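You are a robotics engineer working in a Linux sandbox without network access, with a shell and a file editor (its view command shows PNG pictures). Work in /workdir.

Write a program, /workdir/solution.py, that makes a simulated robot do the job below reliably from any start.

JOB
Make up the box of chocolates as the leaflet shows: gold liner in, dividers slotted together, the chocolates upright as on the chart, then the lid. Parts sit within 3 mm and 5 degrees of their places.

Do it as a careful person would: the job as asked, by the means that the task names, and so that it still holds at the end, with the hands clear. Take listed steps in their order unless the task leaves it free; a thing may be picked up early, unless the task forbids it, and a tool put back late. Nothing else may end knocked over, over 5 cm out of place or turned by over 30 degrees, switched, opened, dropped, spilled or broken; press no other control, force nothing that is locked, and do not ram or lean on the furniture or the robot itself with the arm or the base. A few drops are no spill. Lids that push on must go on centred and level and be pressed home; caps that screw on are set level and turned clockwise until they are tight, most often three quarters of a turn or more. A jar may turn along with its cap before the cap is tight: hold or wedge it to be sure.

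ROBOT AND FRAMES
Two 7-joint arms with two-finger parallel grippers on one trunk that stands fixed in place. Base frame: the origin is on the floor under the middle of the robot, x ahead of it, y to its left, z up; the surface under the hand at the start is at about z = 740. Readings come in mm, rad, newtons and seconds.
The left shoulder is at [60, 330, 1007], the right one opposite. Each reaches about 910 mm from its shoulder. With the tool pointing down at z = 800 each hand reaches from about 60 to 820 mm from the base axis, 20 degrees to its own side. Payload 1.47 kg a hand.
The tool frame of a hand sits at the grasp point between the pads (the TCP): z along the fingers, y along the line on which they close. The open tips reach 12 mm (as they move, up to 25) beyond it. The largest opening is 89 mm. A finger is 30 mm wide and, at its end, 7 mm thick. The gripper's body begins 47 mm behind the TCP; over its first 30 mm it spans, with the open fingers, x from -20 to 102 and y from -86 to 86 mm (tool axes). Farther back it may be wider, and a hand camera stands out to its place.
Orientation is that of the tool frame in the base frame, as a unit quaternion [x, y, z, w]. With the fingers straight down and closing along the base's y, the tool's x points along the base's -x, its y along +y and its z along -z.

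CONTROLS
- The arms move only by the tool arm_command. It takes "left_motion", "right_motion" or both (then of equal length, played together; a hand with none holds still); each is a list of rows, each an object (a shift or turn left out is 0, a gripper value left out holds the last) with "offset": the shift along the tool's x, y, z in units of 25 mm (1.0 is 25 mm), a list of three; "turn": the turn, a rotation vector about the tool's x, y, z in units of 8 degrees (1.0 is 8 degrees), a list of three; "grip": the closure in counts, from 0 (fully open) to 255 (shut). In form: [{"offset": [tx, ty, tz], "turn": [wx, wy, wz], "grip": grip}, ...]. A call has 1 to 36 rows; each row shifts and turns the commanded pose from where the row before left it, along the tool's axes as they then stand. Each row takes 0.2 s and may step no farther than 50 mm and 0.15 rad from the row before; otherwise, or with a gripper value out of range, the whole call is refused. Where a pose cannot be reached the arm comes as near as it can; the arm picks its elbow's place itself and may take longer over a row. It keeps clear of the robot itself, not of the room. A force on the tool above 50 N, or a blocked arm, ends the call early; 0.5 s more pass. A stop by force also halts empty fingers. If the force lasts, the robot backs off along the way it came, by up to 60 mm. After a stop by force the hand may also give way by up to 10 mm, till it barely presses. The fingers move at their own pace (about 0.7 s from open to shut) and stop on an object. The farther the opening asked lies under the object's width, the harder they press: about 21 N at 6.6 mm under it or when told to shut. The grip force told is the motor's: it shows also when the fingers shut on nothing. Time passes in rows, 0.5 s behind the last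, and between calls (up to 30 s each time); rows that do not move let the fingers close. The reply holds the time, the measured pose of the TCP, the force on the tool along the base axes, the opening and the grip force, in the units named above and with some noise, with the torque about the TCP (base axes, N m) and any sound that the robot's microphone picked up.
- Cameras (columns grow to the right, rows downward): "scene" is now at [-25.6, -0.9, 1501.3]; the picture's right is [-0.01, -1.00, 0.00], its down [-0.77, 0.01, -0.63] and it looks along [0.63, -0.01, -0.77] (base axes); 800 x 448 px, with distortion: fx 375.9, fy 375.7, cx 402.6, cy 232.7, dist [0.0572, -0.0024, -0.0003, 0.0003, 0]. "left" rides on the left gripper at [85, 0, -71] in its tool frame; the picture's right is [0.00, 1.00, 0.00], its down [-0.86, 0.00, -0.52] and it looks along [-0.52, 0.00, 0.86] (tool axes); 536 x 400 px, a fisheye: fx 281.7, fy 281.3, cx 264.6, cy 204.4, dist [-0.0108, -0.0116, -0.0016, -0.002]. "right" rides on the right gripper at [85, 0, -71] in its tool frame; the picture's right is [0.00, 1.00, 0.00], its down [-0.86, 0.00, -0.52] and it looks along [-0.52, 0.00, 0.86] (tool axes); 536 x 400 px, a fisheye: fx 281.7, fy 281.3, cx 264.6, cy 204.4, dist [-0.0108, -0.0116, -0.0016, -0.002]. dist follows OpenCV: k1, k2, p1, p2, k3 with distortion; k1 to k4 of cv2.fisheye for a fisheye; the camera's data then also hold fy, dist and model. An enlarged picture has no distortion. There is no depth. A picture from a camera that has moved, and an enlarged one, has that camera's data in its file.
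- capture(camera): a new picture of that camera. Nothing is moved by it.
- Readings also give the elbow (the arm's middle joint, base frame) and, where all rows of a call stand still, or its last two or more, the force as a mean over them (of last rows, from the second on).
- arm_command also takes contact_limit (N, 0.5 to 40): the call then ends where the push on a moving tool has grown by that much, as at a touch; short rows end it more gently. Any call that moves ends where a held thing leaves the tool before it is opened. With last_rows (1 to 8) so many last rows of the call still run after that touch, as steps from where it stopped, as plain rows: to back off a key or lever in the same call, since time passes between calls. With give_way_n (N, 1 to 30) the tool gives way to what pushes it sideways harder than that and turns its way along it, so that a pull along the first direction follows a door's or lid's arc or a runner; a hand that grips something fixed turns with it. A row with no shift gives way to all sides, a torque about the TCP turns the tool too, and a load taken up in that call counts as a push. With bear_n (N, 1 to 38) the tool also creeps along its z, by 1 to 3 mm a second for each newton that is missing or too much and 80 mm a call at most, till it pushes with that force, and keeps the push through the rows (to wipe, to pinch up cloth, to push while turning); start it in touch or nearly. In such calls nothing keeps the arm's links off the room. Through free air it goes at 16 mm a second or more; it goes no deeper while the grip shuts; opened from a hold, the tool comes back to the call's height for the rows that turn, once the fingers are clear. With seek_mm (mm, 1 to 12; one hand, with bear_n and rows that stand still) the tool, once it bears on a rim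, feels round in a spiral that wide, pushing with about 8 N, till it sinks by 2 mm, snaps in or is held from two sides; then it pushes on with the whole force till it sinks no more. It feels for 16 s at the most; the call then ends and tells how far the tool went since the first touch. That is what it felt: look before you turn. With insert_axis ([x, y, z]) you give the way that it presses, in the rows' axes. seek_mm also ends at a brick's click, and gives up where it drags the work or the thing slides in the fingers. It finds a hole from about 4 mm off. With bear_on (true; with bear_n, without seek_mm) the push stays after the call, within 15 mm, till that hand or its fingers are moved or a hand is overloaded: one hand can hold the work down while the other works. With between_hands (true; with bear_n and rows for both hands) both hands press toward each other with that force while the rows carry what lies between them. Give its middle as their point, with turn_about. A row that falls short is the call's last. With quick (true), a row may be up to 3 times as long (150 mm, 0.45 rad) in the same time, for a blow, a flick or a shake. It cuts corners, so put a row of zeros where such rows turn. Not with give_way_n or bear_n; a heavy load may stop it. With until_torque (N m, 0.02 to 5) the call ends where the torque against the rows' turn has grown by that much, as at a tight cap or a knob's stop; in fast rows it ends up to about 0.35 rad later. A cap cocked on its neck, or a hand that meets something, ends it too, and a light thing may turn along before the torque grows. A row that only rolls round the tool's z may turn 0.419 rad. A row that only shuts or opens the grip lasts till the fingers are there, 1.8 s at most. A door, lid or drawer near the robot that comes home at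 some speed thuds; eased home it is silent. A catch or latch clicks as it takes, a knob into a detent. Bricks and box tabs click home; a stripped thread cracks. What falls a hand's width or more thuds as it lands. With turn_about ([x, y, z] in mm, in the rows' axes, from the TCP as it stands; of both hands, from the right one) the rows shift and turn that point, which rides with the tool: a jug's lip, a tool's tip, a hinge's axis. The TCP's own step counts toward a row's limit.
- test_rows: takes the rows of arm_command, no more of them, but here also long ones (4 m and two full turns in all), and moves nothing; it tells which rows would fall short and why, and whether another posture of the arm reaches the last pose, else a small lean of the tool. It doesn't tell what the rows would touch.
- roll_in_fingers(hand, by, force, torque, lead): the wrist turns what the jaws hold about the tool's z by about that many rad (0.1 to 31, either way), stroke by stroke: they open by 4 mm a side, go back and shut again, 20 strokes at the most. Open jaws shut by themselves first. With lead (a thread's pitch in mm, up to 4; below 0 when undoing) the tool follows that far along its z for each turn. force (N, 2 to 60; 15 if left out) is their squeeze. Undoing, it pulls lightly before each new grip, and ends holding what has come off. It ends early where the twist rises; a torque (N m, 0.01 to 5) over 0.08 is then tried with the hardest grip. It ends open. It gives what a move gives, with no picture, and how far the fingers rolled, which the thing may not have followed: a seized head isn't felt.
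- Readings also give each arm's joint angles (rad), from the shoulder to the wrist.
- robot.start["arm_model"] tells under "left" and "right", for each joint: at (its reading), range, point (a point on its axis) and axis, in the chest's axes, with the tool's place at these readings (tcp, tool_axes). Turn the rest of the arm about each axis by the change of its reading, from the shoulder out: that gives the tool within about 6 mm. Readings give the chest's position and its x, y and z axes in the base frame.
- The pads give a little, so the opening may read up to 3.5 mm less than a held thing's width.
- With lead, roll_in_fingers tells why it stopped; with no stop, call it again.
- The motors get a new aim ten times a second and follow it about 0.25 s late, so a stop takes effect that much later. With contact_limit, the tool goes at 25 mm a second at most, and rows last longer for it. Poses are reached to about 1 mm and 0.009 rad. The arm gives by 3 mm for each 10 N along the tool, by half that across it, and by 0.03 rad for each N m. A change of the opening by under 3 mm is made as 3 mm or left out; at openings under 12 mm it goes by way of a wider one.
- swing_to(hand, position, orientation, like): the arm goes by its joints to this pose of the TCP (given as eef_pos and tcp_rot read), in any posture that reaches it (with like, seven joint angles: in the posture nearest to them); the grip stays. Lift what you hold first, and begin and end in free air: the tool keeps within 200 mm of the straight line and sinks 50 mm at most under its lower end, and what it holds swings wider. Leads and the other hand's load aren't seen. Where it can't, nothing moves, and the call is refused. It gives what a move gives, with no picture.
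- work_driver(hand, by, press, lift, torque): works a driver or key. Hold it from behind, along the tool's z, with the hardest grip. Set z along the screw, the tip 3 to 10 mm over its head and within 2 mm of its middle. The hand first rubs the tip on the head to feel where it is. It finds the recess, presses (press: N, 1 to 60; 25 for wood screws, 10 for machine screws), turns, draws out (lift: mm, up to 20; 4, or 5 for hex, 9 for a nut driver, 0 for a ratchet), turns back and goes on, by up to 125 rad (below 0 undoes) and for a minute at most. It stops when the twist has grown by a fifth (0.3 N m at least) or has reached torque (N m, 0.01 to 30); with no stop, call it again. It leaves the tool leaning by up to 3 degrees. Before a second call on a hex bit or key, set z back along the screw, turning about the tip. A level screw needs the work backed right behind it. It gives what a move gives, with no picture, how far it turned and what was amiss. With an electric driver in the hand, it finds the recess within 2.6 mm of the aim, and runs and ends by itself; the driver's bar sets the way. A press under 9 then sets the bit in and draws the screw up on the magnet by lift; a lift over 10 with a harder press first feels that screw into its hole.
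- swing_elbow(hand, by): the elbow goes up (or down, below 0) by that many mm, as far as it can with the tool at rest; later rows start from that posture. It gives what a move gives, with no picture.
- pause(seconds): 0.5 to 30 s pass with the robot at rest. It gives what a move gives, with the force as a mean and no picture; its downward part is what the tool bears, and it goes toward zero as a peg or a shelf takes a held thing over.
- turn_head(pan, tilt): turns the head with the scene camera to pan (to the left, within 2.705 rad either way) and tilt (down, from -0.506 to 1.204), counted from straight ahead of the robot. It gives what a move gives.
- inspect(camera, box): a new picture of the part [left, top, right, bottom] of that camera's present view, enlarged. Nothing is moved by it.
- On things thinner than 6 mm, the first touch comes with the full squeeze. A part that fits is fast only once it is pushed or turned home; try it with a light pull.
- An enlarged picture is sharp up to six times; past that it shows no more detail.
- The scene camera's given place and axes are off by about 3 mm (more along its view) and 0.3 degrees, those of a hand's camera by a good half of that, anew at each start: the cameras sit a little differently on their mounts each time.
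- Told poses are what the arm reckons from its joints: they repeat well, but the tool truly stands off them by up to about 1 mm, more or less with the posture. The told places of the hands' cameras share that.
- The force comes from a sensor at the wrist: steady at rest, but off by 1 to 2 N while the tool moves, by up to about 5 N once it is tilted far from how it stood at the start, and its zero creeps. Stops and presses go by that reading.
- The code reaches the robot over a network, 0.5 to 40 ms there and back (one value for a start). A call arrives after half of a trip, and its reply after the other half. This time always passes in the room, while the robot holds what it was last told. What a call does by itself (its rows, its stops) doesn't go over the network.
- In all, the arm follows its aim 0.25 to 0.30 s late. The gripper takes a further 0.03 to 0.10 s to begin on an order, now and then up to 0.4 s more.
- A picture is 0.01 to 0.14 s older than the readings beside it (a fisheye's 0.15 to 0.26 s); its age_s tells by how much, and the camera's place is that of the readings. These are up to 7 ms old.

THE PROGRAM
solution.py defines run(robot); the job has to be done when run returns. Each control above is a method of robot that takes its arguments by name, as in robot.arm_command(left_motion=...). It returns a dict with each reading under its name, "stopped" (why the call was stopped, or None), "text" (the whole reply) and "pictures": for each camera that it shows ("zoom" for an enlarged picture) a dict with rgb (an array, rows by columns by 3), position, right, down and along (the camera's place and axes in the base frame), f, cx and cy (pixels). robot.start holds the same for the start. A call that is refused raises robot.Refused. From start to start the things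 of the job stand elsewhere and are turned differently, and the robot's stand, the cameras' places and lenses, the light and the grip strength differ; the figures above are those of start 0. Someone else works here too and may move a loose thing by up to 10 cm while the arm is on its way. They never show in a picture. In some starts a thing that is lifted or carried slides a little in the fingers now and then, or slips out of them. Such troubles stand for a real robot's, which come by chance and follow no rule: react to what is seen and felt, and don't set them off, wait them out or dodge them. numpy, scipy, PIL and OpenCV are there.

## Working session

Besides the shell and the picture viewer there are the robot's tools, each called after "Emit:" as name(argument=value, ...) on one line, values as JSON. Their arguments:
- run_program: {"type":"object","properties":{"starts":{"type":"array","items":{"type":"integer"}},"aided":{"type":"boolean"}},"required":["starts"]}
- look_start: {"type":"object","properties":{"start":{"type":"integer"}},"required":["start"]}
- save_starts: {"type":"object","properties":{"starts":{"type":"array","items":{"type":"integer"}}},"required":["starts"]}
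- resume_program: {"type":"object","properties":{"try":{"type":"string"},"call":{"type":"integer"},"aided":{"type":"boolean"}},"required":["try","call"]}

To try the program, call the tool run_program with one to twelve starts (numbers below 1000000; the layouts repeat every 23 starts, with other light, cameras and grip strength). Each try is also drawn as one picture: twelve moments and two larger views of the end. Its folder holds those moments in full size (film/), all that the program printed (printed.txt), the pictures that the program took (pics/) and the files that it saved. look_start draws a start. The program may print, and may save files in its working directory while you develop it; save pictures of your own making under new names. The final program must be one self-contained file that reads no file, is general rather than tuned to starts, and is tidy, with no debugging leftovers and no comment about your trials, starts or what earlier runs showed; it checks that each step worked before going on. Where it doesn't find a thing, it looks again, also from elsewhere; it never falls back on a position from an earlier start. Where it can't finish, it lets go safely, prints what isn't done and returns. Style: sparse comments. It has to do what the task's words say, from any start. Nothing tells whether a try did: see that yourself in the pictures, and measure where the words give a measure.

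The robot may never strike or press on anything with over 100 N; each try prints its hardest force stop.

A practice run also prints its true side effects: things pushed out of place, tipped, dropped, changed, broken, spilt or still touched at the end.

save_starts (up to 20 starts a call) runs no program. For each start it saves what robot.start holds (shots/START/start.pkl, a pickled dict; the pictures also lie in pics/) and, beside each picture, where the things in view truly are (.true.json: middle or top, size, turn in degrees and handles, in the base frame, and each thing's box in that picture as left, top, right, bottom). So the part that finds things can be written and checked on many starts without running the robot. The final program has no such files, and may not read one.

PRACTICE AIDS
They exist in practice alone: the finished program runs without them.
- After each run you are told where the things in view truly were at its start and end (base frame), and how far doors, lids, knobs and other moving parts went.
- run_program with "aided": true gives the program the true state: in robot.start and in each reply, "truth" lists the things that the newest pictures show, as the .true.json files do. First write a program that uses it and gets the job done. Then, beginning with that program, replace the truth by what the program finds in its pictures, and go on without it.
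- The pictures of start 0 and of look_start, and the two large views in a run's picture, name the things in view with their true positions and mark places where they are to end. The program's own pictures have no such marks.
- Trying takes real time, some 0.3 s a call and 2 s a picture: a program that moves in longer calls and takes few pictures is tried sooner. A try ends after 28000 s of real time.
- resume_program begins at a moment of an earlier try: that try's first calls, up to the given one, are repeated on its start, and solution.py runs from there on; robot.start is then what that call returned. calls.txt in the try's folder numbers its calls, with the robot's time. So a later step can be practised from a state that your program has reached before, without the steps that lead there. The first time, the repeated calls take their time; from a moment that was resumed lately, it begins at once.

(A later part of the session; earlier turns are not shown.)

```bash
cd /workdir && cat src/b_parts.py src/b_sweet.py
```

```text
# ---------------------------------------------------------------- the parts

RED, GOLD, PINK, WHITE, WOOD = (1, -1, 0), (-1, 1.25, -0.25), (0.6, -1, 0.4), (-0.5, 0, 0.5), (1.2, 0.5, -1.7)
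OVER = pose(18 * Z, np.pi * X)


def divider(length, slots, colour, flip=False):
    """A strip with slots in its top or (flip) bottom edge. Its short edges count thrice: they alone place it lengthwise."""
    half = length / 2
    blocks, edges = [((-half, -1, 0), (half, 1, 9))], ring(half, 1, 0)
    edges += [((x, y, 0), (x, y, 18)) for x in (-half, half) for y in (-1, 1)]
    edges += [((x + side, y, 9), (x + side, y, 15)) for x in slots for side in (-1.5, 1.5) for y in (-1, 1)]
    for a, b in np.reshape([-half, *np.add.outer(slots, [-1.5, 1.5]).ravel(), half], (-1, 2)):
        blocks.append(((a, -1, 9), (b, 1, 15)))
        a, b = a + 1.5 * (a > -half), b - 1.5 * (b < half)
        blocks.append(((a, -1, 15), (b, 1, 18)))
        edges += [np.add(edge, (a + b) / 2 * X) for edge in ring((b - a) / 2, 1, 18)]
    edges += 2 * [(p, q) for p, q in edges if p[1] != q[1]]
    T = OVER if flip else np.eye(4)
    shape = Shape(np.sort(apply(T, blocks), 1), apply(T, edges), colour)
    shape.slots = apply(T, [(x, 0, z) for x in slots for z in (12, 14, 16)])
    return shape


def liner():
    blocks, edges = tray(170, 128, 20.7, 1.72, 2.1)
    for x in (-80.8, 80.8):
        for y in (-23.5, -18.5, 18.5, 23.5):
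            blocks.append(((x - 2.5, y - 1, 0), (x + 2.5, y + 1, 18)))
            edges += [np.add(edge, (x, y, 0)) for edge in ring(2.5, 1, 18)]
    return Shape(blocks, edges, GOLD)


def lid():
    blocks, edges = slab((-89, -68, 0), (89, 68, 21))
    for s in (-1, 1):
        for side in (-7, 7):
            edges += [((s * 35, side, 21.1), (s * 88, side, 21.1)), ((side, s * 12, 21.1), (side, s * 67, 21.1))]
    return Shape(blocks + [((-31, -9.5, 21), (31, 9.5, 39))], edges, RED)


BOX, LINER, LID = Shape(*tray(178, 135.8, 13.8, 2.76, 3.6), RED), liner(), lid()
LONG, SHORT = divider(165, (-42, 0, 42), WHITE), divider(123, (-21, 21), PINK, True)
BOARD = Shape(*slab((-170, -430, 0), (170, 430, 8)), WOOD, piece=24)
RACK, LEAFLET = Shape([((-46, -52, -5), (46, 112, 7))]), Shape([((0, -218, 0), (8, 218, 303))])
CHART = Shape([((-93, -67, -2), (93, 67, 0))])
SWEET = Shape([((-a, -b, -10.5), (a, b, 11.5)) for a, b in ((13.5, 6), (11, 11), (6, 13.5))])

TABLE, CELL = 740.0, 2.0
MAP = np.stack(np.meshgrid(np.arange(200, 1100, CELL), np.arange(-660, 660, CELL), [756.0], indexing='ij'), -1)[:, :, 0]


def cells(points):
    index = np.rint((np.asarray(points)[..., :2] - MAP[0, 0, :2]) / CELL).astype(int)
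    return tuple(np.moveaxis(np.clip(index, 0, np.array(MAP.shape[:2]) - 1), -1, 0))


class Thing:
    def __init__(self, shape, T, name=''):
        self.shape, self.pose, self.name = shape, T, name

    @property
    def place(self):
        return self.pose[:3, 3]

    @property
    def middle(self):
        return apply(self.pose, (self.shape.lo + self.shape.hi) / 2)

    @property
    def tilt(self):
        return angle(self.pose[:3, 2], Z)

    def outline(self, grow=0.0):
        return apply(self.pose, corners(self.shape.lo - grow, self.shape.hi + grow))

    def top(self):
        """A map of the thing's height."""
        heights = np.zeros(MAP.shape[:2])
        i, j = cells(self.outline(1.0))
        part = np.s_[i.min():i.max() + 1, j.min():j.max() + 1]
        sky = self.place + 1e6 * Z
        heights[part] = np.maximum(sky[2] - 0.3 - self.shape.hit(self.pose, sky, unit(MAP[part] - sky), 0.3), 0)
        return heights


def fit_strip(views, shape, middle, yaw, others):
    """Fits a divider that stands, leans or lies near this line, and tells its edges apart by the slots."""
    fits = []
    for roll, rise in ((0, 0), (np.pi / 2, -8), (0.8, -2), (-0.8, -2)):
        for _ in range(4):
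            T = pose(middle + rise * Z, yaw * Z) @ pose(RANDOM.normal(size=3) * [4, 4, 3], roll * X)
            T = fit(views, shape, T @ pose(-9 * Z), [5, 4, 4, 0.3, 0.05, 0.05], others, T)[0]
            fits.append(fit(views, shape, T, [3, 1, 1, 0.1, 0.01, 0.01], others, T @ pose(9 * Z)))

    def slotted(T):
        contrast = 0.0
        for view in views:
            points = apply(T, shape.slots + 5 * X * [[[-1]], [[0]], [[1]]])
            left, slot, right = np.log(view.sample(view.project(points)) + 12)
            seen = view.inside(view.project(points[1])) & ~view.hidden(points[1])
            contrast += seen @ np.minimum(*[np.linalg.norm(slot - side, axis=1) for side in (left, right)])
        return contrast

    T = max(fits, key=lambda result: result[1])[0]
    T = max((T, T @ OVER), key=slotted)
    return fit(views, shape, T, [2, 0.5, 0.5, 0.05, 0.005, 0.005], others, T @ pose(9 * Z))


# ---------------------------------------------------------------- the pose and kind of a chocolate

# Colours as (log red/green, log green/blue, log brightness beside its surroundings), with their spreads.
BROWN, CREAM = ((0.27, 0.25, -0.72), (0.11, 0.12, 0.36)), ((0.13, 0.25, 0.15), (0.08, 0.11, 0.3))
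DOMES = {'raspberry': (((1.05, 0.03, 0.0), (0.22, 0.14, 0.4)), 0.1), 'white': (CREAM, 0.0),
         'green tea': (((-0.1, 0.75, -0.1), (0.11, 0.17, 0.4)), 0.0), 'dark': (BROWN, 0.3),
         'gold foil': (((0.3, 1.0, 0.0), (0.11, 0.24, 0.5)), 0.05),
         'strawberry': (((0.52, -0.06, 0.1), (0.13, 0.13, 0.35)), 0.2)}
KINDS = list(DOMES)
HEIGHT, RADIUS = 21.0, 13.5
PRE, FAINT, WEDGE, BASE, EPS, RIM, TEX, TEX0 = 1.0, 0.06, 3.0, 0.3, 0.4, 14.0, 2.5, 0.45


def hues(rgb):
    light = np.log(rgb + 12)
    return np.stack([light[..., 0] - light[..., 1], light[..., 1] - light[..., 2], light.max(-1)], -1)


def density(colours, middle, spread):
    return np.exp(-0.5 * (((colours - np.float32(middle)) / np.float32(spread)) ** 2).sum(-1)) / (15.75 * np.prod(spread))


def density_like(colours, samples):
    """How common each colour is among the samples, or among these in shadow."""
    cell = np.array([0.028, 0.028, 0.12])
    counts = np.zeros((72, 72, 32))
    index = np.clip((colours.reshape(-1, 3) + [0.4, 0.5, 2.4]) / cell, 0, np.array(counts.shape) - 1)
    for shade, share in ((0, 0.6), (3, 0.27), (5, 0.13)):
        at = np.maximum(np.rint(index[samples.ravel()]).astype(int) - [0, 0, shade], 0)
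        np.add.at(counts, tuple(at.T), share / max(len(at), 1) / cell.prod())
    return ndimage.map_coordinates(ndimage.gaussian_filter(counts, 1.0), index.T, order=1).reshape(samples.shape)


@functools.cache
def outlines(depth):
    """For each angle (3 degrees apart) between a chocolate's axis and the way to the camera, as complex numbers:
    its whole outline, that of the part in front (dome or cup), and where the second stands apart from the first."""
    circle = np.exp(2j * np.pi * np.arange(40) / 40)
    cup = [(11.5, -10.5), (RIM, 1.1)]
    dome = [(12.85 * np.cos(a), 2.5 + 7.8 * np.sin(a)) for a in np.radians(np.arange(-10, 90, 10))]

    def hull(rings, a):
        r, z = np.array(rings).T[..., None]
        x, y = r * circle.real, r * circle.imag
        p = (x * np.cos(a) + z * np.sin(a) + 1j * y) * depth / (depth + x * np.sin(a) - z * np.cos(a))
        p = p.ravel()[cv2.convexHull(np.float32([p.real.ravel(), p.imag.ravel()]).T.copy(), returnPoints=False)[:, 0]]
        p = np.append(p, p[0])
        way = np.append(0, np.cumsum(abs(np.diff(p))))
        return np.interp(np.linspace(0, way[-1], 48, endpoint=False), way, p)

    angles = np.radians(np.arange(0, 181, 3))
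    whole = np.array([hull(cup + dome, a) for a in angles])
    front = np.array([hull(dome if a < np.pi / 2 else cup, a) for a in angles])
    side = unit_complex(np.roll(whole, -1, 1) - whole)[:, None]
    inside = ((front[:, :, None] - whole[:, None]) * side.conj()).imag.min(2)
    return whole, front, np.clip(inside / 1.5, 0, 1)


def unit_complex(z):
    return z / np.maximum(abs(z), 1e-9)


class Patch:
    """The part of a picture round a chocolate, seen straight on, with its edges and colours."""
    PIXEL, SIZE = 0.4, 140

    def __init__(self, view, centre):
        self.place, self.depth = view.place, np.linalg.norm(centre - view.place)
        along = unit(centre - view.place)
        right = unit(np.cross(view.T[:3, 1], along))
        self.axes = np.stack([right, np.cross(along, right), along], 1)
        grid = (np.arange(self.SIZE) - (self.SIZE - 1) / 2) * self.PIXEL
        points = centre + grid[None, :, None] * right + grid[:, None, None] * self.axes[:, 1]
        uv = view.project(points)
        scale = view.f / self.depth
        rgb = view.sample(uv, cv2.GaussianBlur(view.rgb, (0, 0), max(0.5, 0.2 * scale)))
        seen = view.inside(uv, 0) & ~np.kron(view.hidden(points[1::4, 1::4], 1.0), np.ones((4, 4), bool))
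        colours = hues(rgb)
        around = seen & (abs(np.hypot(grid[:, None], grid) - 23) < 4)
        colours[..., 2] -= np.median(colours[around, 2]) if around.any() else 5.0
        cream = density(colours, *CREAM)
        parts = [density(colours, *BROWN)]
        parts += [density(colours, *colour) * (1 - trim) + cream * trim for colour, trim in DOMES.values()]
        gy, gx = np.gradient(cv2.GaussianBlur(np.log(rgb + 12), (0, 0), PRE), axis=(0, 1))
        steep = (gx * gx + gy * gy).sum(-1)
        weight = seen / (steep + (FAINT * min(1.0, 0.3 * scale + 0.2)) ** 2)
        self.lines = np.float32(np.stack([(gx * gx - gy * gy).sum(-1) * weight, 2 * (gx * gy).sum(-1) * weight, seen], -1))
        odds = np.log((np.stack(parts, -1) + EPS) / (np.minimum(density_like(colours, around), 20)[..., None] + EPS))
        odds[..., 1 + KINDS.index('dark')] += TEX * (np.minimum(steep * weight, 0.8) - TEX0)
        self.sums = np.float32(np.cumsum(odds * seen[..., None], 1) - odds * seen[..., None] / 2) * self.PIXEL
        self.outlines = outlines(round(1.1 ** round(np.log(self.depth) / np.log(1.1))))

    def blur(self, mm):
        self.maps = [cv2.GaussianBlur(self.lines, (0, 0), mm / self.PIXEL) * np.float32([1 + mm, 1 + mm, 1]),
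                     self.sums[..., :4].copy(), self.sums[..., 4:].copy()]

    def trace(self, line):
        """Along a closed line: how well each piece lies on an edge, and the sums of the odds within it."""
        step = (np.roll(line, -1, 1) - np.roll(line, 1, 1)) / 2
        uv = np.float32(np.stack([line.real, line.imag], -1) / self.PIXEL + (self.SIZE - 1) / 2)
        lines, *sums = [cv2.remap(m, uv, None, cv2.INTER_LINEAR, borderMode=cv2.BORDER_REPLICATE) for m in self.maps]
        across = -step ** 2 / abs(step)
        on = across.real * lines[..., 0] + across.imag * lines[..., 1] - BASE * abs(step) * lines[..., 2]
        return on, np.einsum('ij,ijk->ik', step.imag, np.concatenate(sums, -1))

    def score(self, centres, axes):
        """For each pose: how well it lies on the edges, and how well the colours suit each kind."""
        c, a = (centres - self.place) @ self.axes, axes @ self.axes
        facing = -(a * unit(c)).sum(1)
        a = a + facing[:, None] * unit(c)
        index = np.rint(np.degrees(np.arccos(np.clip(facing, -1, 1))) / 3).astype(int)
        turn, middle = [(v * self.depth / c[:, 2])[:, None] for v in (unit_complex(a[:, 0] + 1j * a[:, 1]), c[:, 0] + 1j * c[:, 1])]
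        whole, front, apart = (table[index] for table in self.outlines)
        (outer, whole), (inner, front) = self.trace(middle + turn * whole), self.trace(middle + turn * front)
        colour = np.where(index[:, None] < 30, front[:, 1:] + (whole - front)[:, :1], front[:, :1] + (whole - front)[:, 1:])
        return (outer.sum(1) + (inner * apart).sum(1)) / 90, colour / 600


class Chocolate(Thing):
    def __init__(self, centre, axis=Z, kind=None, quality=0.0):
        super().__init__(SWEET, pose(centre, unit(np.cross(Z, axis) + 1e-9 * X) * angle(Z, axis)), 'chocolate')
        self.kind, self.quality = kind, quality


def fit_chocolate(views, centre, spread, axis=None, lean=0.2, count=700):
    """Fits a chocolate near centre (spread: mm along x, y, z); with no axis given it may lie any way."""
    patches = [Patch(view, centre) for view in views]
    spread = np.array(spread, float)
    centres = centre + RANDOM.normal(size=(2 * count, 3)) * spread
    if axis is None:
        axes = unit(RANDOM.normal(size=centres.shape) + 3 * Z * (RANDOM.random((2 * count, 1)) < 0.3))
    else:
        axes = unit(axis + lean * RANDOM.normal(size=centres.shape))
    for blur, keep in ((1.5, 60), (1.1, 40), (0.8, 25), (0.5, 15), (0.35, 10), (0.3, 6), (0.3, 1)):
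        for patch in patches:
            patch.blur(blur)
        edge, colour = (np.mean(v, 0) for v in zip(*[patch.score(centres, axes) for patch in patches]))
        value = WEDGE * edge + colour.max(1)
        prior = 0.02 * (((centres - centre) / spread) ** 2).sum(1)
        if axis is not None:
            prior += 0.04 * (1 - axes @ axis) / lean ** 2
        best = np.argsort(prior - value)[:keep]
        if keep > 1:
            parents = np.concatenate([best, RANDOM.choice(best, count)])
            noise = RANDOM.normal(size=(2, len(parents), 3)) * RANDOM.random((len(parents), 1)) * blur
            noise[:, :keep] = 0
            centres = centres[parents] + noise[0] * np.minimum(spread, [1.5, 1.5, 2.5])
            axes = unit(axes[parents] + noise[1] * min(lean, 0.25) * 1.5)
    i = best[0]
    second, first = np.sort(colour[i])[-2:]
    found = Chocolate(centres[i], axes[i], KINDS[colour[i].argmax()] if first - second > 0.15 else None, value[i])
    found.edge, found.colour = edge[i], colour[i]
    return found
```

```bash
cd /workdir && cat src/b_table.py src/c_arm.py src/d_grasp.py
```

```text
# ---------------------------------------------------------------- the table, seen from the head

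def band(value, lo, hi, soft=0.06):
    return np.clip(np.minimum(value - lo, hi - value) / soft + 0.5, 0, 1)


def match(image, pattern, reach, yaws):
    """Where and at what yaw a pattern (a function of its own x and y) lies best on a map."""
    image = cv2.resize(np.float32(image), None, fx=0.5, fy=0.5, interpolation=cv2.INTER_AREA)
    u, v = np.mgrid[-reach:reach + 1:4, -reach:reach + 1:4]
    best = (-np.inf,)
    for yaw in yaws:
        kernel = np.float32(pattern(u * np.cos(yaw) + v * np.sin(yaw), v * np.cos(yaw) - u * np.sin(yaw)))
        response = cv2.filter2D(image, -1, kernel / np.maximum(kernel, 0).sum(), borderType=cv2.BORDER_CONSTANT)
        i, j = np.unravel_index(response.argmax(), response.shape)
        best = max(best, (response[i, j], i, j, yaw))
    return MAP[2 * best[1], 2 * best[2]] + [1, 1, 0], best[3], best[0]


def oblong(length, width, border):
    def pattern(x, y):
        beyond = np.maximum(abs(x) - length / 2, abs(y) - width / 2)
        return np.where(beyond < 0, 1.0, -1.5 * (beyond < border))
    return pattern


def ribboned(x, y):
    return np.where(np.minimum(abs(x), abs(y)) < 4.5, -5.0, 1.0) * (abs(x) < 88) * (abs(y) < 66)


def barred(x, y):
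    return np.cos(y * np.pi / 15) * (abs(x) < 60) * (abs(y) < 53) - 0.3 * (abs(abs(y) - 60) < 6) * (abs(x) < 60)


def smooth(image, mm):
    return cv2.GaussianBlur(np.float32(image), (0, 0), mm / CELL)


class Survey:
    """A map of the table made from enlarged pictures of the head's camera."""

    def __init__(self, views):
        self.views, self.eye = views, views[0].place
        self.rgb, best = np.zeros(MAP.shape, np.float32), np.zeros(MAP.shape[:2])
        for view in views:
            uv = view.project(MAP)
            margin = np.minimum(uv, view.size - 1 - uv).min(-1)
            rgb, shared = view.sample(uv, cv2.GaussianBlur(view.rgb, (0, 0), 1.0)), (margin > 0) & (best > 0)
            if shared.sum() > 100:
                rgb *= np.median((self.rgb[shared] + 1) / (rgb[shared] + 1), 0)
            self.rgb[margin > best], best = rgb[margin > best], np.maximum(best, margin)
        self.colours = hues(self.rgb)
        self.colours -= np.median(self.colours[(best > 0) & (abs(self.colours[..., :2]).max(-1) < 0.25)], 0)
        self.red, self.yellow, self.light = np.moveaxis(self.colours, -1, 0)
        self.grey = band(self.red, -0.17, 0.11) * band(self.yellow, -0.25, 0.19)
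        self.open = best > 12

    def seen_at(self, point, z):
        """The place of something at height z that shows at this point of the map."""
        return self.eye + (point - self.eye) * (z - self.eye[2]) / (point[2] - self.eye[2])

    def on_map(self, point):
        return self.seen_at(point, MAP[0, 0, 2])

    def covered(self, things, grow=0.0):
        mask = np.zeros(MAP[::2, ::2].shape[:2], bool)
        for thing in things:
            outline = apply(thing.pose, corners(thing.shape.lo - grow, thing.shape.hi + grow))
            outline = self.eye + (outline - self.eye) * (MAP[0, 0, 2] - self.eye[2]) / (outline[:, 2:] - self.eye[2])
            outline = np.int32(np.rint((outline[:, 1::-1] - MAP[0, 0, 1::-1]) / CELL / 2))
            mask |= cv2.fillConvexPoly(np.zeros(mask.shape, np.uint8), cv2.convexHull(outline), 1) > 0
        return mask.repeat(2, 0).repeat(2, 1)

    def find_board(self):
        wood = band(self.red, 0.09, 0.36) * band(self.yellow, 0.17, 0.55)
        point, yaw, score = match(wood - self.grey, oblong(344, 860, 24), 520, np.radians(np.arange(-9, 10, 1.5)))
        if score < 0.5:
            raise Trouble("the wooden board doesn't show")
        T = pose(self.seen_at(point, TABLE + 6) - 6 * Z, yaw * Z)
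        return fit(self.views, BOARD, T, [4, 4, 4, 0.005, 0.005, 0.01])[0]

    def furnish(self, board):
        """Adds the board, the chart on it and the leaflet that leans behind it."""
        self.board, self.leaflet = Thing(BOARD, board), Thing(LEAFLET, board @ pose(184 * X, 0.58 * Y))
        self.ground = np.maximum(self.board.top(), TABLE)
        paper = self.grey * ndimage.binary_erosion(self.covered([self.board]), iterations=4)
        point, yaw, score = match(paper, oblong(*(CHART.hi - CHART.lo)[:2], 10), 128, np.radians(np.arange(0, 180, 3)))
        if score > 0.3:
            self.ground = np.maximum(self.ground, Thing(CHART, pose(self.seen_at(point, TABLE + 10), yaw * Z)).top())
        self.dev = score, point, yaw
        self.open &= ~self.covered([Thing(LEAFLET, self.leaflet.pose @ pose(35 * Z))])

    def clutter(self, things):
        """A map of heights for all that is neither bare table nor one of the things."""
        other = (smooth(self.grey, 2) < 0.5) & ~self.covered([self.board, self.leaflet], 8) & ~self.covered(things, 8)
        other = ndimage.grey_opening(ndimage.grey_closing(other | ~self.open & ~self.covered([self.leaflet]), 9), 5)
        depth = CELL * ndimage.distance_transform_edt(other)
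        return np.maximum.reduce([self.ground, self.leaflet.top(), other * (TABLE + np.minimum(10 + 1.5 * depth, 45))])

    def rests(self, shape, point, yaw):
        """The poses in which a flat-bottomed thing may lie there; over an edge it may tip or not."""
        spots = np.stack(np.meshgrid(*[np.linspace(shape.lo[i], shape.hi[i], 25) for i in (0, 1)], 0), -1).reshape(-1, 3)
        ground, planes = self.ground[cells(apply(pose(point, yaw * Z), spots))], []
        for weight in (0 * X, 25 * X, -25 * X, 25 * Y, -25 * Y):
            plane = optimize.linprog(weight + Z, -(spots + Z), -ground, bounds=(None, None)).x
            if all(abs(plane - other)[:2].max() > 0.02 for other in planes):
                planes.append(plane)
        return [pose([*point[:2], c], yaw * Z) @ pose(turn=[b, -a, 0]) for a, b, c in planes]

    def find(self, shape):
        """The pose of the box, the liner or the lid; None if it doesn't show."""
        if shape is LINER:
            image = band(self.yellow, 0.6, 2, 0.12) * band(self.red, 0.08, 0.55)
        else:
            image = band(self.red, 0.72, 2, 0.2)
        if shape is BOX:
            image = ndimage.grey_opening(image, 9) - 2 * (ndimage.grey_closing(image, 17) - image)
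        size = shape.hi - shape.lo
        pattern = ribboned if shape is LID else oblong(size[0] + 4, size[1] + 4, 12)
        point, yaw, score = match(image * self.open, pattern, 132, np.radians(np.arange(0, 180, 3)))
        fits, rise = [], 20 if shape is LID else size[2] / 2
        for T in self.rests(shape, self.seen_at(point, TABLE + 6 + rise), yaw):
            T[:2, 3] = self.seen_at(point, T[2, 3] + rise)[:2]
            fits.append(fit(self.views, shape, T, [4, 4, 0.5, 0.006, 0.006, 0.04]))
        T, quality = max(fits, key=lambda result: result[1])
        return T if score > 0.35 and quality > 0.5 else None

    def find_rack(self):
        """The pose of the rack, by the middle one of its three pink dividers; the white ones lie along its y."""
        pink = band(self.red, 0.33, 0.85, 0.1) * band(self.yellow, -0.4, 0.12, 0.1)
        point, yaw, score = match(pink * self.open, barred, 92, np.radians(np.arange(0, 180, 3)))
        line = np.outer(np.arange(-78, 79, 2), X) + 60 * Y
        T = min((pose(point, turn * Z) for turn in (yaw, yaw + np.pi)), key=lambda T: self.yellow[cells(apply(T, line))].mean())
        T[:3, 3] = self.seen_at(point, self.ground[cells(point)] + 17) - 12 * Z
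        return T if score > 0.4 else None

    def changes(self, before, length, gone):
        """Places and yaws of strips where the map differs from an earlier one, other than by the thing that is gone."""
        change = np.log(self.rgb + 12) - np.log(before.rgb + 12)
        change = np.minimum(np.linalg.norm(change - smooth(change, 25), axis=-1), 0.25) * self.open * ~self.covered([gone], 1)
        for _ in range(3):
            point, yaw, score = match(change, oblong(length, 12, 10), 96, np.radians(np.arange(0, 180, 3)))
            yield point, yaw, score
            change *= ~self.covered([Thing(Shape([((-length / 2, -9, 0), (length / 2, 9, 1))]), pose(point, yaw * Z))])

    def blobs(self, things):
        """Places where a patch of a chocolate's colour and size has a dark cup on its near side."""
        coarse = np.uint8(np.clip(self.light[::2, ::2] * 70 + 128, 0, 255))
        light = self.light - (cv2.medianBlur(coarse, 15).repeat(2, 0).repeat(2, 1) - 128.0) / 70
        dark = np.clip(-2 * light - 0.4, 0, 1) * band(self.red, -0.1, 0.6, 0.2)
        cup = smooth(dark, 3)[cells(MAP + 17 * unit((self.eye - MAP) * [1, 1, 0]))]
        cup *= self.open & ~self.covered(things, 1)
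        found, places = [], []
        for kind, ((middle, spread), _) in DOMES.items():
            like = np.exp(-0.5 * (((self.colours[..., :2] + 0.05 - middle[:2]) / np.add(spread[:2], 0.08)) ** 2).sum(-1))
            like = smooth(like * (dark if kind == 'dark' else band(light, -0.05 if kind == 'white' else -0.6, 2, 0.4)), 6)
            value = cup * (like - (0.3 if kind == 'white' else 0.7) * smooth(like, 17))
            peaks = (value == ndimage.maximum_filter(value, 11)) & (value > 0.03)
            found += sorted(zip(value[peaks], map(tuple, MAP[peaks])), reverse=True)[:20]
        for _, point in sorted(found, reverse=True):
            if all(np.linalg.norm(point - other) > 9 for other in places):
                places.append(np.array(point))
        return places

    def find_chocolates(self, things, least=2.9):
        fits, found = [], []
        for point in self.blobs(things):
            centre = self.seen_at(point, self.ground[cells(point)] + 14) - 3.5 * Z
            view = max(self.views, key=lambda v: np.minimum(v.project(centre), v.size - v.project(centre)).min())
            fits.append(fit_chocolate([view], centre, [3, 3, 0.5], Z, 0.15, 200))
        for sweet in sorted(fits, key=lambda sweet: -sweet.quality):
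            if sweet.quality > least and all(np.linalg.norm(sweet.place - other.place) > 21 for other in found):
                found.append(Chocolate(sweet.place, Z, sweet.kind, sweet.quality))
        return found


# ---------------------------------------------------------------- arms

def tool_down(p, yaw):
    """Fingers straight down, with the tool's x (the camera's side) along that heading."""
    return pose(p, (yaw + np.pi) * Z) @ DOWN


def row(shift=(0, 0, 0), turn=(0, 0, 0)):
    return {'offset': (np.asarray(shift) / 25).tolist(), 'turn': (np.degrees(turn) / 8).tolist()}


class Arm:
    def __init__(self, robot, side):
        start = robot.start
        self.robot, self.side, self.sign = robot, side, 1 if side == 'left' else -1
        self.shoulder = (np.array(start['chest position'])
                         + np.array(start['arm_model'][side]['point'][0]) @ np.array(start['chest axes']))
        self.camera = start['pictures'][side]
        self.read(start)
        self.mount = inv(self.tool) @ camera_pose(self.camera)
        self.home = self.join(np.array([300, 520 * self.sign, 1000, 0, 0, 0, 0]))
        self.load, self.grasp, self.hold, self.width = None, None, np.eye(4), 0.0

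    def read(self, reply):
        self.tool = pose(reply[self.side + '_eef_pos'], Rotation.from_quat(reply[self.side + '_tcp_rot']).as_matrix())
        self.opening = reply[self.side + '_gripper_width']
        self.squeeze = reply[self.side + '_finger_force']
        self.force = np.array(reply[self.side + '_contact_force'])
        self.wrist = self.sign * reply[self.side + '_joint angles'][6]

    def bulk(self):
        """Points all over the hand and its load, in the tool's frame."""
        load = [apply(self.hold, skin(self.load.shape.blocks, 7.0))] if self.load else []
        return np.vstack([hand_points(round(self.opening))] + load)

    def outward(self, p):
        return np.arctan2(p[1] - self.shoulder[1], p[0] - self.shoulder[0])

    def stretch(self, T):
        """Distance from shoulder to wrist that a tool pose needs; the arm is straight at 649 mm."""
        d = T[:3, 3] - 247 * T[:3, 2] - self.shoulder
        along = d @ T[:3, 2]
        return np.hypot(along, np.linalg.norm(d - along * T[:3, 2]) - 76)

    def split(self, T):
        """Place, lean and twist of a tool pose. The twist is 0 with the camera outward and can't pass +-pi."""
        lean = unit(np.cross(-Z, T[:3, 2])) * angle(-Z, T[:3, 2])
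        twist = yaw_of(pose(turn=-lean) @ T) - self.outward(T[:3, 3])
        return np.concatenate([T[:3, 3], lean, [(twist + np.pi) % (2 * np.pi) - np.pi]])

    def join(self, v):
        return turned(tool_down(v[:3], self.outward(v) + v[6]), v[3:6], v[:3])

    def reaches(self, T):
        return 260 < self.stretch(T) < 636 and abs(self.split(T)[6]) < 2.8

    def path(self, start, goal, twist, step):
        """Poses from start to goal, a row apart, that keep the wrist within its range."""
        a, b = self.split(start), self.split(goal)
        a[6] += 2 * np.pi * round((twist - a[6]) / (2 * np.pi))
        distance, turn = gap(start, goal)
        spin = rotvec(inv(start) @ goal)

        def at(share):
            T = self.join(a + (b - a) * share)
            return pose(T[:3, 3], (start @ pose(turn=spin * share))[:3, :3]) if turn < 0.5 and distance < 150 else T

        shares = np.linspace(0, 1, 21)
        poses = [at(share) for share in shares]
        rows = np.cumsum([0] + [max(np.divide(gap(A, B), (step, 0.125))) + 1e-6 for A, B in zip(poses, poses[1:])])
        return [at(share) for share in np.interp(np.linspace(0, rows[-1], int(rows[-1]) + 2)[1:], rows, shares)]

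    def rows(self, goals, step):
        poses, twist = [self.tool], self.wrist
        for goal in goals:
            if max(np.divide(gap(poses[-1], goal), (0.1, 0.001))) > 1:
                poses += self.path(poses[-1], goal, twist, step) + [goal]
                twist = self.split(goal)[6]
        changes = [inv(A) @ B for A, B in zip(poses, poses[1:])]
        return [row(change[:3, 3], rotvec(change)) for change in changes]

    def holds(self):
        return self.load is not None and abs(self.opening - self.width) < min(2.0, 0.6 * self.width)

    def play(self, rows, watch=True, **limits):
        """Runs the rows; returns why they were stopped, if they were."""
        for i in range(0, len(rows), 36):
            reply = self.robot.arm_command(**{self.side + '_motion': rows[i:i + 36]}, **limits)
            self.read(reply)
            if self.load:
                self.load.pose = self.tool @ self.hold
                if watch and not self.holds():
                    raise Trouble(f'the {self.load.name} slipped in the fingers')
            if reply['stopped']:
                return reply['stopped']
        return None

    def go(self, *goals, **limits):
        stopped = self.play(self.rows(goals, 30.0 if self.load else 42.0) + [row()], **limits)
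        if stopped:
            raise Trouble(f'the {self.side} arm was stopped: {stopped}')

    def trim(self, goal, near=0.6, level=0.007, tries=12):
        """Makes up a small error. A move ends up to half a step (1 mm, half a degree) off along each
        axis, by chance; so the axes that are still off are moved aside and back till they come right."""
        limits = np.broadcast_to(near, 3).tolist() + np.broadcast_to(level, 3).tolist()
        for count in range(tries):
            miss = np.concatenate([goal[:3, 3] - self.tool[:3, 3], rotvec(goal @ inv(self.tool))])
            off = abs(miss) > limits
            if not off.any():
                return True
            aside = off * np.array([1.7, 1.7, 1.7, 0.014, 0.014, 0.014]) * (abs(miss) < 2 * np.array([1, 1, 1, 0.009, 0.009, 0.009]))
            steps = np.array([aside, off * miss * (0.5 if count else 1) - aside]).reshape(2, 2, 3) @ self.tool[:3, :3]
            if self.play([row(*steps[0]), row(), row(*steps[1]), row()]):
                break
        return False

    def feel(self, way, far, force=2.5, step=2.0):
        """Moves along way till it touches; returns whether it did."""
        count = max(1, int(np.ceil(far / step)))
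        return self.play([row(way @ self.tool[:3, :3] * far / count)] * count, contact_limit=force) is not None

    def grip(self, opening):
        self.play([{'grip': int(np.clip(round((89.3 - opening) / 0.352), 0, 255))}, row()])

    def calibrate(self):
        """Finds how the camera really sits, from the outline of the finger tips."""
        shifts = []
        for opening in (89, 30):
            self.grip(opening)
            shape = finger_tips(self.opening)
            views = self.look(apply(self.tool, corners(shape.lo + [-4, -4, 18], shape.hi + 4)))
            for view in views:
                view.screens = []
            seen, quality = fit(views, shape, self.tool, [1.8, 1.8, 1.8, 3e-4, 3e-4, 3e-4])
            if quality > 0.7:
                shifts.append((self.tool[:3, 3] - seen[:3, 3]) @ self.tool[:3, :3])
        if shifts:
            self.mount = shifted(self.mount, np.mean(shifts, 0))

    def look(self, points):
        """Enlarged pictures of these points from where the hand is."""
        uv = lens(self.camera, apply(inv(self.tool @ self.mount), points))
        centre = np.array([self.camera['cx'], self.camera['cy']])
        first, last = np.maximum(centre - [235, 190], 0), np.minimum(centre + [235, 175], self.camera['rgb'].shape[1::-1])
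        lo = np.clip(uv.min(0), first, last - 20)
        hi = np.clip(uv.max(0), lo + 20, last)
        us, vs = [np.linspace(a, b, int((b - a) / 300) + 2).astype(int).tolist() for a, b in zip(lo, hi)]
        views, screens = [], [(gripper(self.opening), self.tool)]
        load = [(self.load.shape, self.load.pose)] if self.load else []
        for left, right in zip(us, us[1:]):
            for top, bottom in zip(vs, vs[1:]):
                picture = self.robot.inspect(camera=self.side, box=[left, top, right, bottom])['pictures']['zoom']
                views.append(View(picture, self.tool @ self.mount, screens + load))
        return views


# ---------------------------------------------------------------- ways to take hold

class Grasp:
    """A tool pose, how wide to open for it, the width to be felt there and the opening to ask for.
    With sink, the finger tips are meant to end on the ground, up to so far short of the pose."""

    def __init__(self, tool, opening, width, asked, cost, sink=0.0, turn=None):
        self.tool, self.opening, self.width, self.asked, self.cost = tool, opening, width, asked, cost
        self.sink, self.turn, self.arm = sink, turn, None


def pinch(point, along, pitch, width, low, aside=None):
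    """The tool pose that grips at point with its pads along a level direction, its fingers pitched toward that
    direction and the lowest corner of their tips `low` mm under the point."""
    aside = np.clip(20 * pitch, -8, 8) if aside is None else aside
    depth = (low - 15 * abs(np.sin(pitch)) + aside * np.sin(pitch)) / np.cos(pitch)
    upright = pose(point, np.stack([along, np.cross(along, Z), -Z], 1))
    return upright @ pose(turn=pitch * Y) @ pose([aside, 0, depth - tip_reach(width)])


def wall_grasps(tray):
    width = 2.8 if tray.shape is BOX else 1.8
    a, b, top = tray.shape.hi - [width / 2, width / 2, 0]
    spots = [((x, s * b, top), X) for s in (-1, 1) for x in (0, -30, 30, -60, 60)]
    spots += [((s * a, y, top), Y) for s in (-1, 1) for y in (0, -43, 43)]
    for point, along in spots:
        lever = 0.03 * abs(point @ along) + 0.02 * abs(point @ (X + Y - along))
        for pitch in (0, 0.15, 0.3, 0.45, 0.6):
            for side in (-1, 1):
                tool = tray.pose @ pinch(point, side * along, pitch, width, 7.5 + 2 * pitch)
                yield Grasp(tool, 14, width, 0, lever + 3 * pitch)


def face_grasps(T):
    """By its faces at the top edge of a divider, where the fingers will find room in the box."""
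    for x in (0, -42, 42):
        for side in (-1, 1):
            for pitch in (0, 0.15, 0.3):
                yield Grasp(T @ pinch(np.array([x, 0, 18]), side * X, pitch, 2, 7.5), 13, 2.0, 0, 10 * pitch + abs(x) / 20)


def strip_grasps(divider):
    """A divider that doesn't stand the right way up is taken from above, across whatever width it offers."""
    T = divider.pose
    if T[2, 2] > 0.9:
        yield from face_grasps(T)
    across = unit(np.cross(Z, T[:3, 0]))
    frame = pose(divider.middle, np.stack([T[:3, 0], across, np.cross(T[:3, 0], across)], 1))
    width, height = abs(frame[:3, 1:3].T @ T[:3, 1:3]) @ [2, 18]
    low, sink = (0.0, 0.0) if width < 10 else (height / 2 + 1, 2.8)
    for x in np.linspace(-1, 1, 11) * (divider.shape.hi[0] + 2):
        for side in (-1, 1):
            for pitch in (0, 0.15, 0.3):
                for spare in (12, 5):
                    cost = 6 + 10 * pitch + abs(abs(x) - 45) / 20 + (spare < 10) + 2 * (abs(x) > divider.shape.hi[0])
                    yield Grasp(frame @ pinch(x * X, side * X, pitch, width, low), max(width + spare, 13), width, 0, cost, sink, 0.0)


def bow_grasps(lid):
    for along, opening, width, asked, cost in ((X, 34, 17.7, 10, 0.0), (Y, 80, 57.0, 53, 1.0)):
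        for pitch in (0, 0.1, 0.2, 0.3, 0.4, 0.5, 0.6):
            for side in (-1, 1):
                tool = lid.pose @ pinch(31 * Z, side * along, pitch, width, 7.5, 12 * pitch)
                yield Grasp(tool, opening, width, asked, cost + 3 * pitch)


def sweet_grasps(sweet, level):
    """Straight down and high on the cup, for the box; else any way that brings it nearer and more upright."""
    axis = sweet.pose[:3, 2]
    rim = sweet.place + 1.3 * axis
    low = rim[2] - sweet.place[2] + 8.0
    if sweet.tilt < 0.8:
        for yaw in np.arange(24) * np.pi / 12:
            crooked = 3 * abs(np.cross(heading(yaw), Z) @ axis)
            if level:
                yield Grasp(pinch(rim, heading(yaw), 0, 26, 3.5), 40, 26.5, 23.5, -10)
            for pitch in np.arange(0, 1.15, 0.14):
                yield Grasp(pinch(rim, heading(yaw), pitch, 26, low), 42, 26.5, 23, crooked + 2 * pitch, turn=0.0)
        return
    pitches = np.arange(-0.5, 1.15, 0.2)
    for yaw in np.arange(0, 2 * np.pi, np.pi / (12 if sweet.tilt > 2.8 else 1)) + np.arctan2(axis[1], axis[0]):
        lean = np.arctan2(axis @ heading(yaw), axis[2])
        for first in pitches:
            for last in pitches:
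                left = abs((lean - last + first + np.pi) % (2 * np.pi) - np.pi)
                aside = np.clip(10 * first, -4, 7)
                cost = 4 * max(left, 0.15) + 0.5 * (abs(first) + abs(last))
                yield Grasp(pinch(rim, heading(yaw), first, 26, low, aside), 42, 26.5, 22, cost, turn=last - first)
```

```bash
cd /workdir && cat src/e_place.py
```

```text
# ---------------------------------------------------------------- finding, fetching and carrying things

def lifted(T, level):
    return shifted(T, max(level - T[2, 3], 0) * Z)


def room(heights, points):
    return (points[:, 2] - heights[cells(points)]).min()


class Workplace:
    """Keeps track of what lies where, and moves the arms among it."""

    def __init__(self, robot):
        self.robot = robot
        self.arms = [Arm(robot, side) for side in HANDS]
        self.box, self.liner = Thing(BOX, None, 'box'), Thing(LINER, None, 'liner')
        self.lid, self.rack = Thing(LID, None, 'lid'), Thing(RACK, None, 'rack')
        self.dividers = [Thing(shape, None, name + ' divider') for shape, name in 2 * [(LONG, 'long')] + 3 * [(SHORT, 'short')]]
        self.sweets, self.packed = [], {}
        self.head, self.head_fix, self.before = None, np.eye(4), None
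        self.survey, self.board, self.fixed = None, None, np.full(MAP.shape[:2], TABLE + 100)

    @property
    def things(self):
        parts = [self.box, self.liner, self.lid, self.rack] + self.dividers + self.sweets
        return [thing for thing in dict.fromkeys(parts + list(self.packed)) if thing.pose is not None]

    @property
    def base(self):
        """The part that the next one goes into."""
        return self.liner if self.liner in self.packed else self.box

    def move_base(self, T):
        change = T @ inv(self.base.pose)
        for thing in [self.box, *self.packed]:
            thing.pose = change @ thing.pose

    def heights(self, margin, without=()):
        held = [arm.load for arm in self.arms]
        tops = [thing.top() for thing in self.things if thing not in held and thing not in without]
        return ndimage.maximum_filter(np.maximum.reduce([self.fixed] + tops), 2 * round(margin / CELL) + 1)

    def travel(self, arm, goal, clear=12.0):
        """Up as far as is needed, across and down; the other arm makes way."""
        for other in self.arms:
            if other is not arm and gap(goal, arm.home)[0] > 1:
                self.park(other)
        heights, points = self.heights(12), arm.bulk()
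        level = min(arm.tool[2, 3], goal[2, 3])
        while True:
            start, end = lifted(arm.tool, level), lifted(goal, level)
            lack = clear - min(room(heights, apply(T, points)) for T in [start] + arm.path(start, end, arm.wrist, 12))
            if lack <= 0 or level > 1080:
                return arm.go(start, end, goal)
            level += lack + 1

    def park(self, arm):
        if gap(arm.tool, arm.home)[0] > 10:
            self.travel(arm, arm.home, 30.0)

    def behold(self, arm, points, far, yaw=None, aside=0.0):
        """Pictures of these points from about that far beyond the TCP, and that far to its side."""
        middle, heights = (points.min(0) + points.max(0)) / 2, self.heights(12)
        yaw = arm.outward(middle) if yaw is None else yaw
        ways = [(pitch, turn) for pitch in np.arange(0, 1.1, 0.15) for turn in np.arange(-np.pi, np.pi, np.pi / 8)]
        for pitch, turn in sorted(ways, key=lambda way: 4 * way[0] + abs(way[1])):
            for side in (1, -1):
                T = tool_down(middle, yaw + turn) @ pose(turn=pitch * Y) @ pose([-28 - abs(aside) / 2, side * aside, -far])
                if arm.reaches(T) and room(heights, apply(T, arm.bulk())) > 12:
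                    self.travel(arm, T)
                    return arm.look(points)
        raise Trouble('there is no place to look from')

    def head_look(self, points):
        uv = lens(self.head, apply(inv(self.head_fix @ camera_pose(self.head)), points))
        last = np.array(self.head['rgb'].shape[1::-1]) - 1
        box = np.concatenate([np.clip(uv.min(0), 0, last - 10), np.clip(uv.max(0), 10, last)])
        picture = self.robot.inspect(camera='scene', box=box.astype(int).tolist())['pictures']['zoom']
        return View(picture, self.head_fix @ camera_pose(picture))

    def overview(self):
        for arm in self.arms:
            self.park(arm)
        return [self.head_look(corners((x0, y0, TABLE), (x1, y1, TABLE + 30)))
                for x0, x1 in ((270, 640), (600, 1040)) for y0, y1 in ((170, 590), (-190, 230), (-550, -130))]

    def begin(self):
        """Brings the three cameras into agreement, by the fingers and by two corners of the board."""
        for arm in self.arms:
            arm.calibrate()
        self.robot.turn_head(pan=0.03, tilt=0.9)
        self.head = self.robot.capture(camera='scene')['pictures']['scene']
        views = self.overview()
        rough = Survey(views).find_board()
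        board = pose([*rough[:2, 3], TABLE], yaw_of(rough) * Z)
        close = [view for arm in self.arms for view in self.behold(
            arm, apply(board, corners((-200, 300 * arm.sign, 0), (-40, 460 * arm.sign, 8))), 170)]
        exact, quality = fit(close, BOARD, board, [5, 5, 0.3, 0.001, 0.001, 0.008])
        self.board = exact if quality > 0.5 else board
        self.head_fix = self.board @ inv(rough)
        for view in views:
            view.move(self.head_fix)
        self.look_round(views)

    def look_round(self, views=None):
        """Finds all the parts anew."""
        survey = self.survey = Survey(views or self.overview())
        survey.furnish(self.board)
        held = [arm.load for arm in self.arms]
        T = survey.find(LID if self.lid in self.packed else self.base.shape)
        if T is not None and self.packed:
            seen = self.lid if self.lid in self.packed else self.liner
            T = min((T, T @ HALF_TURN), key=lambda T: gap(T, seen.pose)[1])
            self.move_base(T @ inv(seen.pose) @ self.base.pose)
        elif T is not None and self.box not in held:
            self.box.pose = T
        for thing in (self.liner, self.lid):
            if thing not in self.packed and thing not in held:
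                thing.pose = survey.find(thing.shape)
        if self.rack.pose is None:
            self.rack.pose = survey.find_rack()
            for divider, slot in zip(self.dividers, (2, 3, -1, 0, 1)):
                divider.pose = None if self.rack.pose is None else self.rack.pose @ pose(30 * slot * Y)
        self.sweets = [sweet for sweet in self.sweets if sweet in held]
        self.sweets += survey.find_chocolates(self.things)
        self.fixed = survey.clutter(self.things)

    def recover(self):
        """Draws the hands back, with what they still hold, and looks at the table again."""
        for arm in self.arms:
            arm.play([row(), row()], watch=False)
            if not arm.holds():
                arm.load = None
                arm.grip(arm.opening + 7)
            arm.go(lifted(arm.tool, min(arm.tool[2, 3] + 50, 850)))
        self.look_round()

    def covers(self, thing):
        """The things near one that may hide some of it."""
        held = [arm.load for arm in self.arms]
        return [(other.shape, other.pose, 0.3) for other in self.things
                if other is not thing and other not in held and np.linalg.norm(other.place - thing.place) < 170]

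    def is_level(self, thing):
        """Whether the ground under a thing is even."""
        ground = self.survey.ground[cells(apply(thing.pose, skin([(thing.shape.lo - 3, thing.shape.hi + 3)], 5.0)))]
        return np.ptp(ground) < 1

    def locate(self, thing, views, unsure):
        """Fits a loose thing to a hand's pictures, starting within about `unsure` mm of it."""
        level = self.is_level(thing)
        if thing.shape is SWEET:
            found = fit_chocolate(views, thing.place, [unsure, unsure, 0.7 if level else 2.0])
            if found.quality < 2.2:
                raise Trouble('a chocolate is not where it was')
            thing.pose, thing.kind = found.pose, found.kind
            if thing.tilt < 0.45 and self.is_level(thing):
                found.place[2] = self.survey.ground[cells(found.place)] + HEIGHT / 2
                thing.pose = fit_chocolate(views, found.place, [1, 1, 0.05], Z, 0.01).pose
            return
        if thing in self.dividers:
            spread = [1.5 * unsure, unsure, 0.8, 0.02, 0.003, 0.006 * unsure] if thing.tilt < 0.1 else [1.5, 1, 1, 0.05, 0.008, 0.008]
        else:
            spread = [unsure, unsure] + ([1.0, 0.003, 0.003] if level else [1.5, 0.02, 0.02]) + [0.01 * unsure]
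        T, quality = sure_fit(views, thing.shape, thing.pose, spread, self.covers(thing))
        if quality < 0.72:
            raise Trouble(f'the {thing.name} is not where it was')
        thing.pose = T

    def choose(self, thing, arms=None):
        """The best grasp that an arm reaches with room to spare."""
        if thing.shape is SWEET:
            grasps = sweet_grasps(thing, self.is_level(thing) and thing.tilt < 0.1)
        else:
            grasps = {BOX: wall_grasps, LINER: wall_grasps, LID: bow_grasps}.get(thing.shape, strip_grasps)(thing)
        options = []
        for grasp in grasps:
            for arm in arms or self.arms:
                stretch = max(arm.stretch(grasp.tool), arm.stretch(shifted(grasp.tool, 45 * Z)))
                if stretch < 632 and arm.reaches(grasp.tool):
                    cost = grasp.cost + 0.3 * abs(arm.split(grasp.tool)[6]) + stretch / 400 + max(stretch - 610, 0) / 40
                    options.append((cost - 0.4 * (gap(arm.tool, grasp.tool)[0] < 200), len(options), arm, grasp))
        tight, wide = self.heights(2, [thing]), self.heights(8, [thing])
        best = (np.inf, None, None)
        for cost, _, arm, grasp in sorted(options):
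            if cost > best[0]:
                break
            points = apply(grasp.tool, hand_points(grasp.opening))
            cost += 1.5 * (room(wide, points) < 0.5 - grasp.sink)
            if cost < best[0] and room(tight, points) > 0.5 - grasp.sink:
                best = (cost, arm, grasp)
        if best[1] is None:
            raise Trouble(f'no hand can take the {thing.name}')
        best[2].arm = best[1]
        return best[2]

    def pick(self, thing):
        """Looks at a thing, takes it and lifts it; returns the grasp."""
        for arm in self.arms:
            if arm.load is thing:
                return arm.grasp
        if thing.pose is None:
            raise Trouble(f"the {thing.name} doesn't show")
        grasp = self.choose(thing)
        far, aside = (75, 60) if thing.shape is SWEET or thing in self.dividers else (120, 0)
        views = self.behold(grasp.arm, thing.outline(16), far, yaw_of(grasp.tool), aside)
        self.locate(thing, views, 3.0)
        grasp = self.choose(thing)
        for _ in range(4):
            arm, above = grasp.arm, shifted(grasp.tool, 45 * Z)
            arm.grip(grasp.opening)
            self.travel(arm, above)
            latest = arm.look(thing.outline(16 if thing.shape is SWEET else 6))
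            before = thing.pose
            self.locate(thing, latest, 1.5)
            if np.linalg.norm(thing.place - before[:3, 3]) < 7:
                self.locate(thing, views + latest, 1.0)
            grasp = self.choose(thing)
            distance, turn = gap(shifted(grasp.tool, 45 * Z), above)
            if grasp.arm is arm and distance < 8 and turn < 0.3:
                break
        arm = grasp.arm
        arm.grip(grasp.opening)
        self.travel(arm, shifted(grasp.tool, 25 * Z), 0.0)
        arm.trim(shifted(grasp.tool, 25 * Z), 0.7)
        arm.feel(-Z, arm.tool[2, 3] - grasp.tool[2, 3], 2.5 if grasp.sink else 5.0)
        if arm.tool[2, 3] - grasp.tool[2, 3] > 2.5 + grasp.sink / 2:
            raise Trouble(f'the fingers met something at the {thing.name}')
        self.close_on(arm, thing, grasp)
        arm.go(shifted(arm.tool, 20 * Z))
        return grasp

    def close_on(self, arm, thing, grasp):
        arm.grip(grasp.asked)
        least = 1.0 if thing in self.dividers else max(0.5 * grasp.width, grasp.asked + 1)
        if not least < arm.opening < 1.1 * grasp.width + 1.5 + grasp.sink:
            raise Trouble(f'the {thing.name} is not in the fingers')
        miss = inv(arm.tool) @ grasp.tool
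        arm.hold = pose(miss[:3, 3] * [1, 0, 1], rotvec(miss) * Y) @ inv(grasp.tool) @ thing.pose
        arm.load, arm.grasp, arm.width = thing, grasp, arm.opening

    def let_go(self, arm):
        thing, arm.load = arm.load, None
        arm.grip(max(arm.opening + 7, 13))
        arm.go(shifted(arm.tool, 40 * Z))
        return thing

    def see_load(self, arm, views):
        """Finds how the load sits in the fingers; it may have slid."""
        thing = arm.load
        for view in views:
            view.screens = view.screens[:1]
        if thing.shape is SWEET:
            found = fit_chocolate(views, thing.place, [0.15, 0.15, 1.5], thing.pose[:3, 2], 0.03)
            T, quality = found.pose, found.quality / 4
        else:
            spread = [1.5, 0.4, 1.0, 0.04, 0.02, 0.008]
            if thing in self.dividers:
                spread = [1.5, 0.15, 0.5, 0.002, 0.004, 0.002] if arm.opening < 6 else [1.5, 0.2, 0.7, 0.04, 0.02, 0.002]
            T, quality = sure_fit(views, thing.shape, thing.pose, spread, self.covers(thing), arm.tool @ pose(20 * Z))
        if quality < 0.45:
            raise Trouble(f"the {thing.name} doesn't show in the fingers")
        thing.pose, arm.hold = T, inv(arm.tool) @ T

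    def see_base(self, views, unsure=1.0):
        base = self.base
        tilt = [min(unsure, 1.0), 0.002, 0.002] if self.is_level(self.box) else [1.0, 0.01, 0.01]
        T, quality = sure_fit(views, base.shape, base.pose, [unsure, unsure, *tilt, 0.01 * unsure], self.covers(base))
        if quality < 0.65:
            raise Trouble('the box is not where it was')
        self.move_base(T)

    def free_spots(self, size, without):
        """Points of the map with even, empty ground that far round them (x, y)."""
        heights, window = self.heights(0, [without]), (np.array(size) // CELL * 2 + 1).astype(int)
        even = ndimage.maximum_filter(heights, window) - ndimage.minimum_filter(self.survey.ground, window) < 0.5
        spots = np.dstack([MAP[..., :2], self.survey.ground])[::3, ::3][even[::3, ::3]]
        return spots, np.max([np.linalg.norm((spots - arm.shoulder)[:, :2], axis=1) for arm in self.arms], 0)
```

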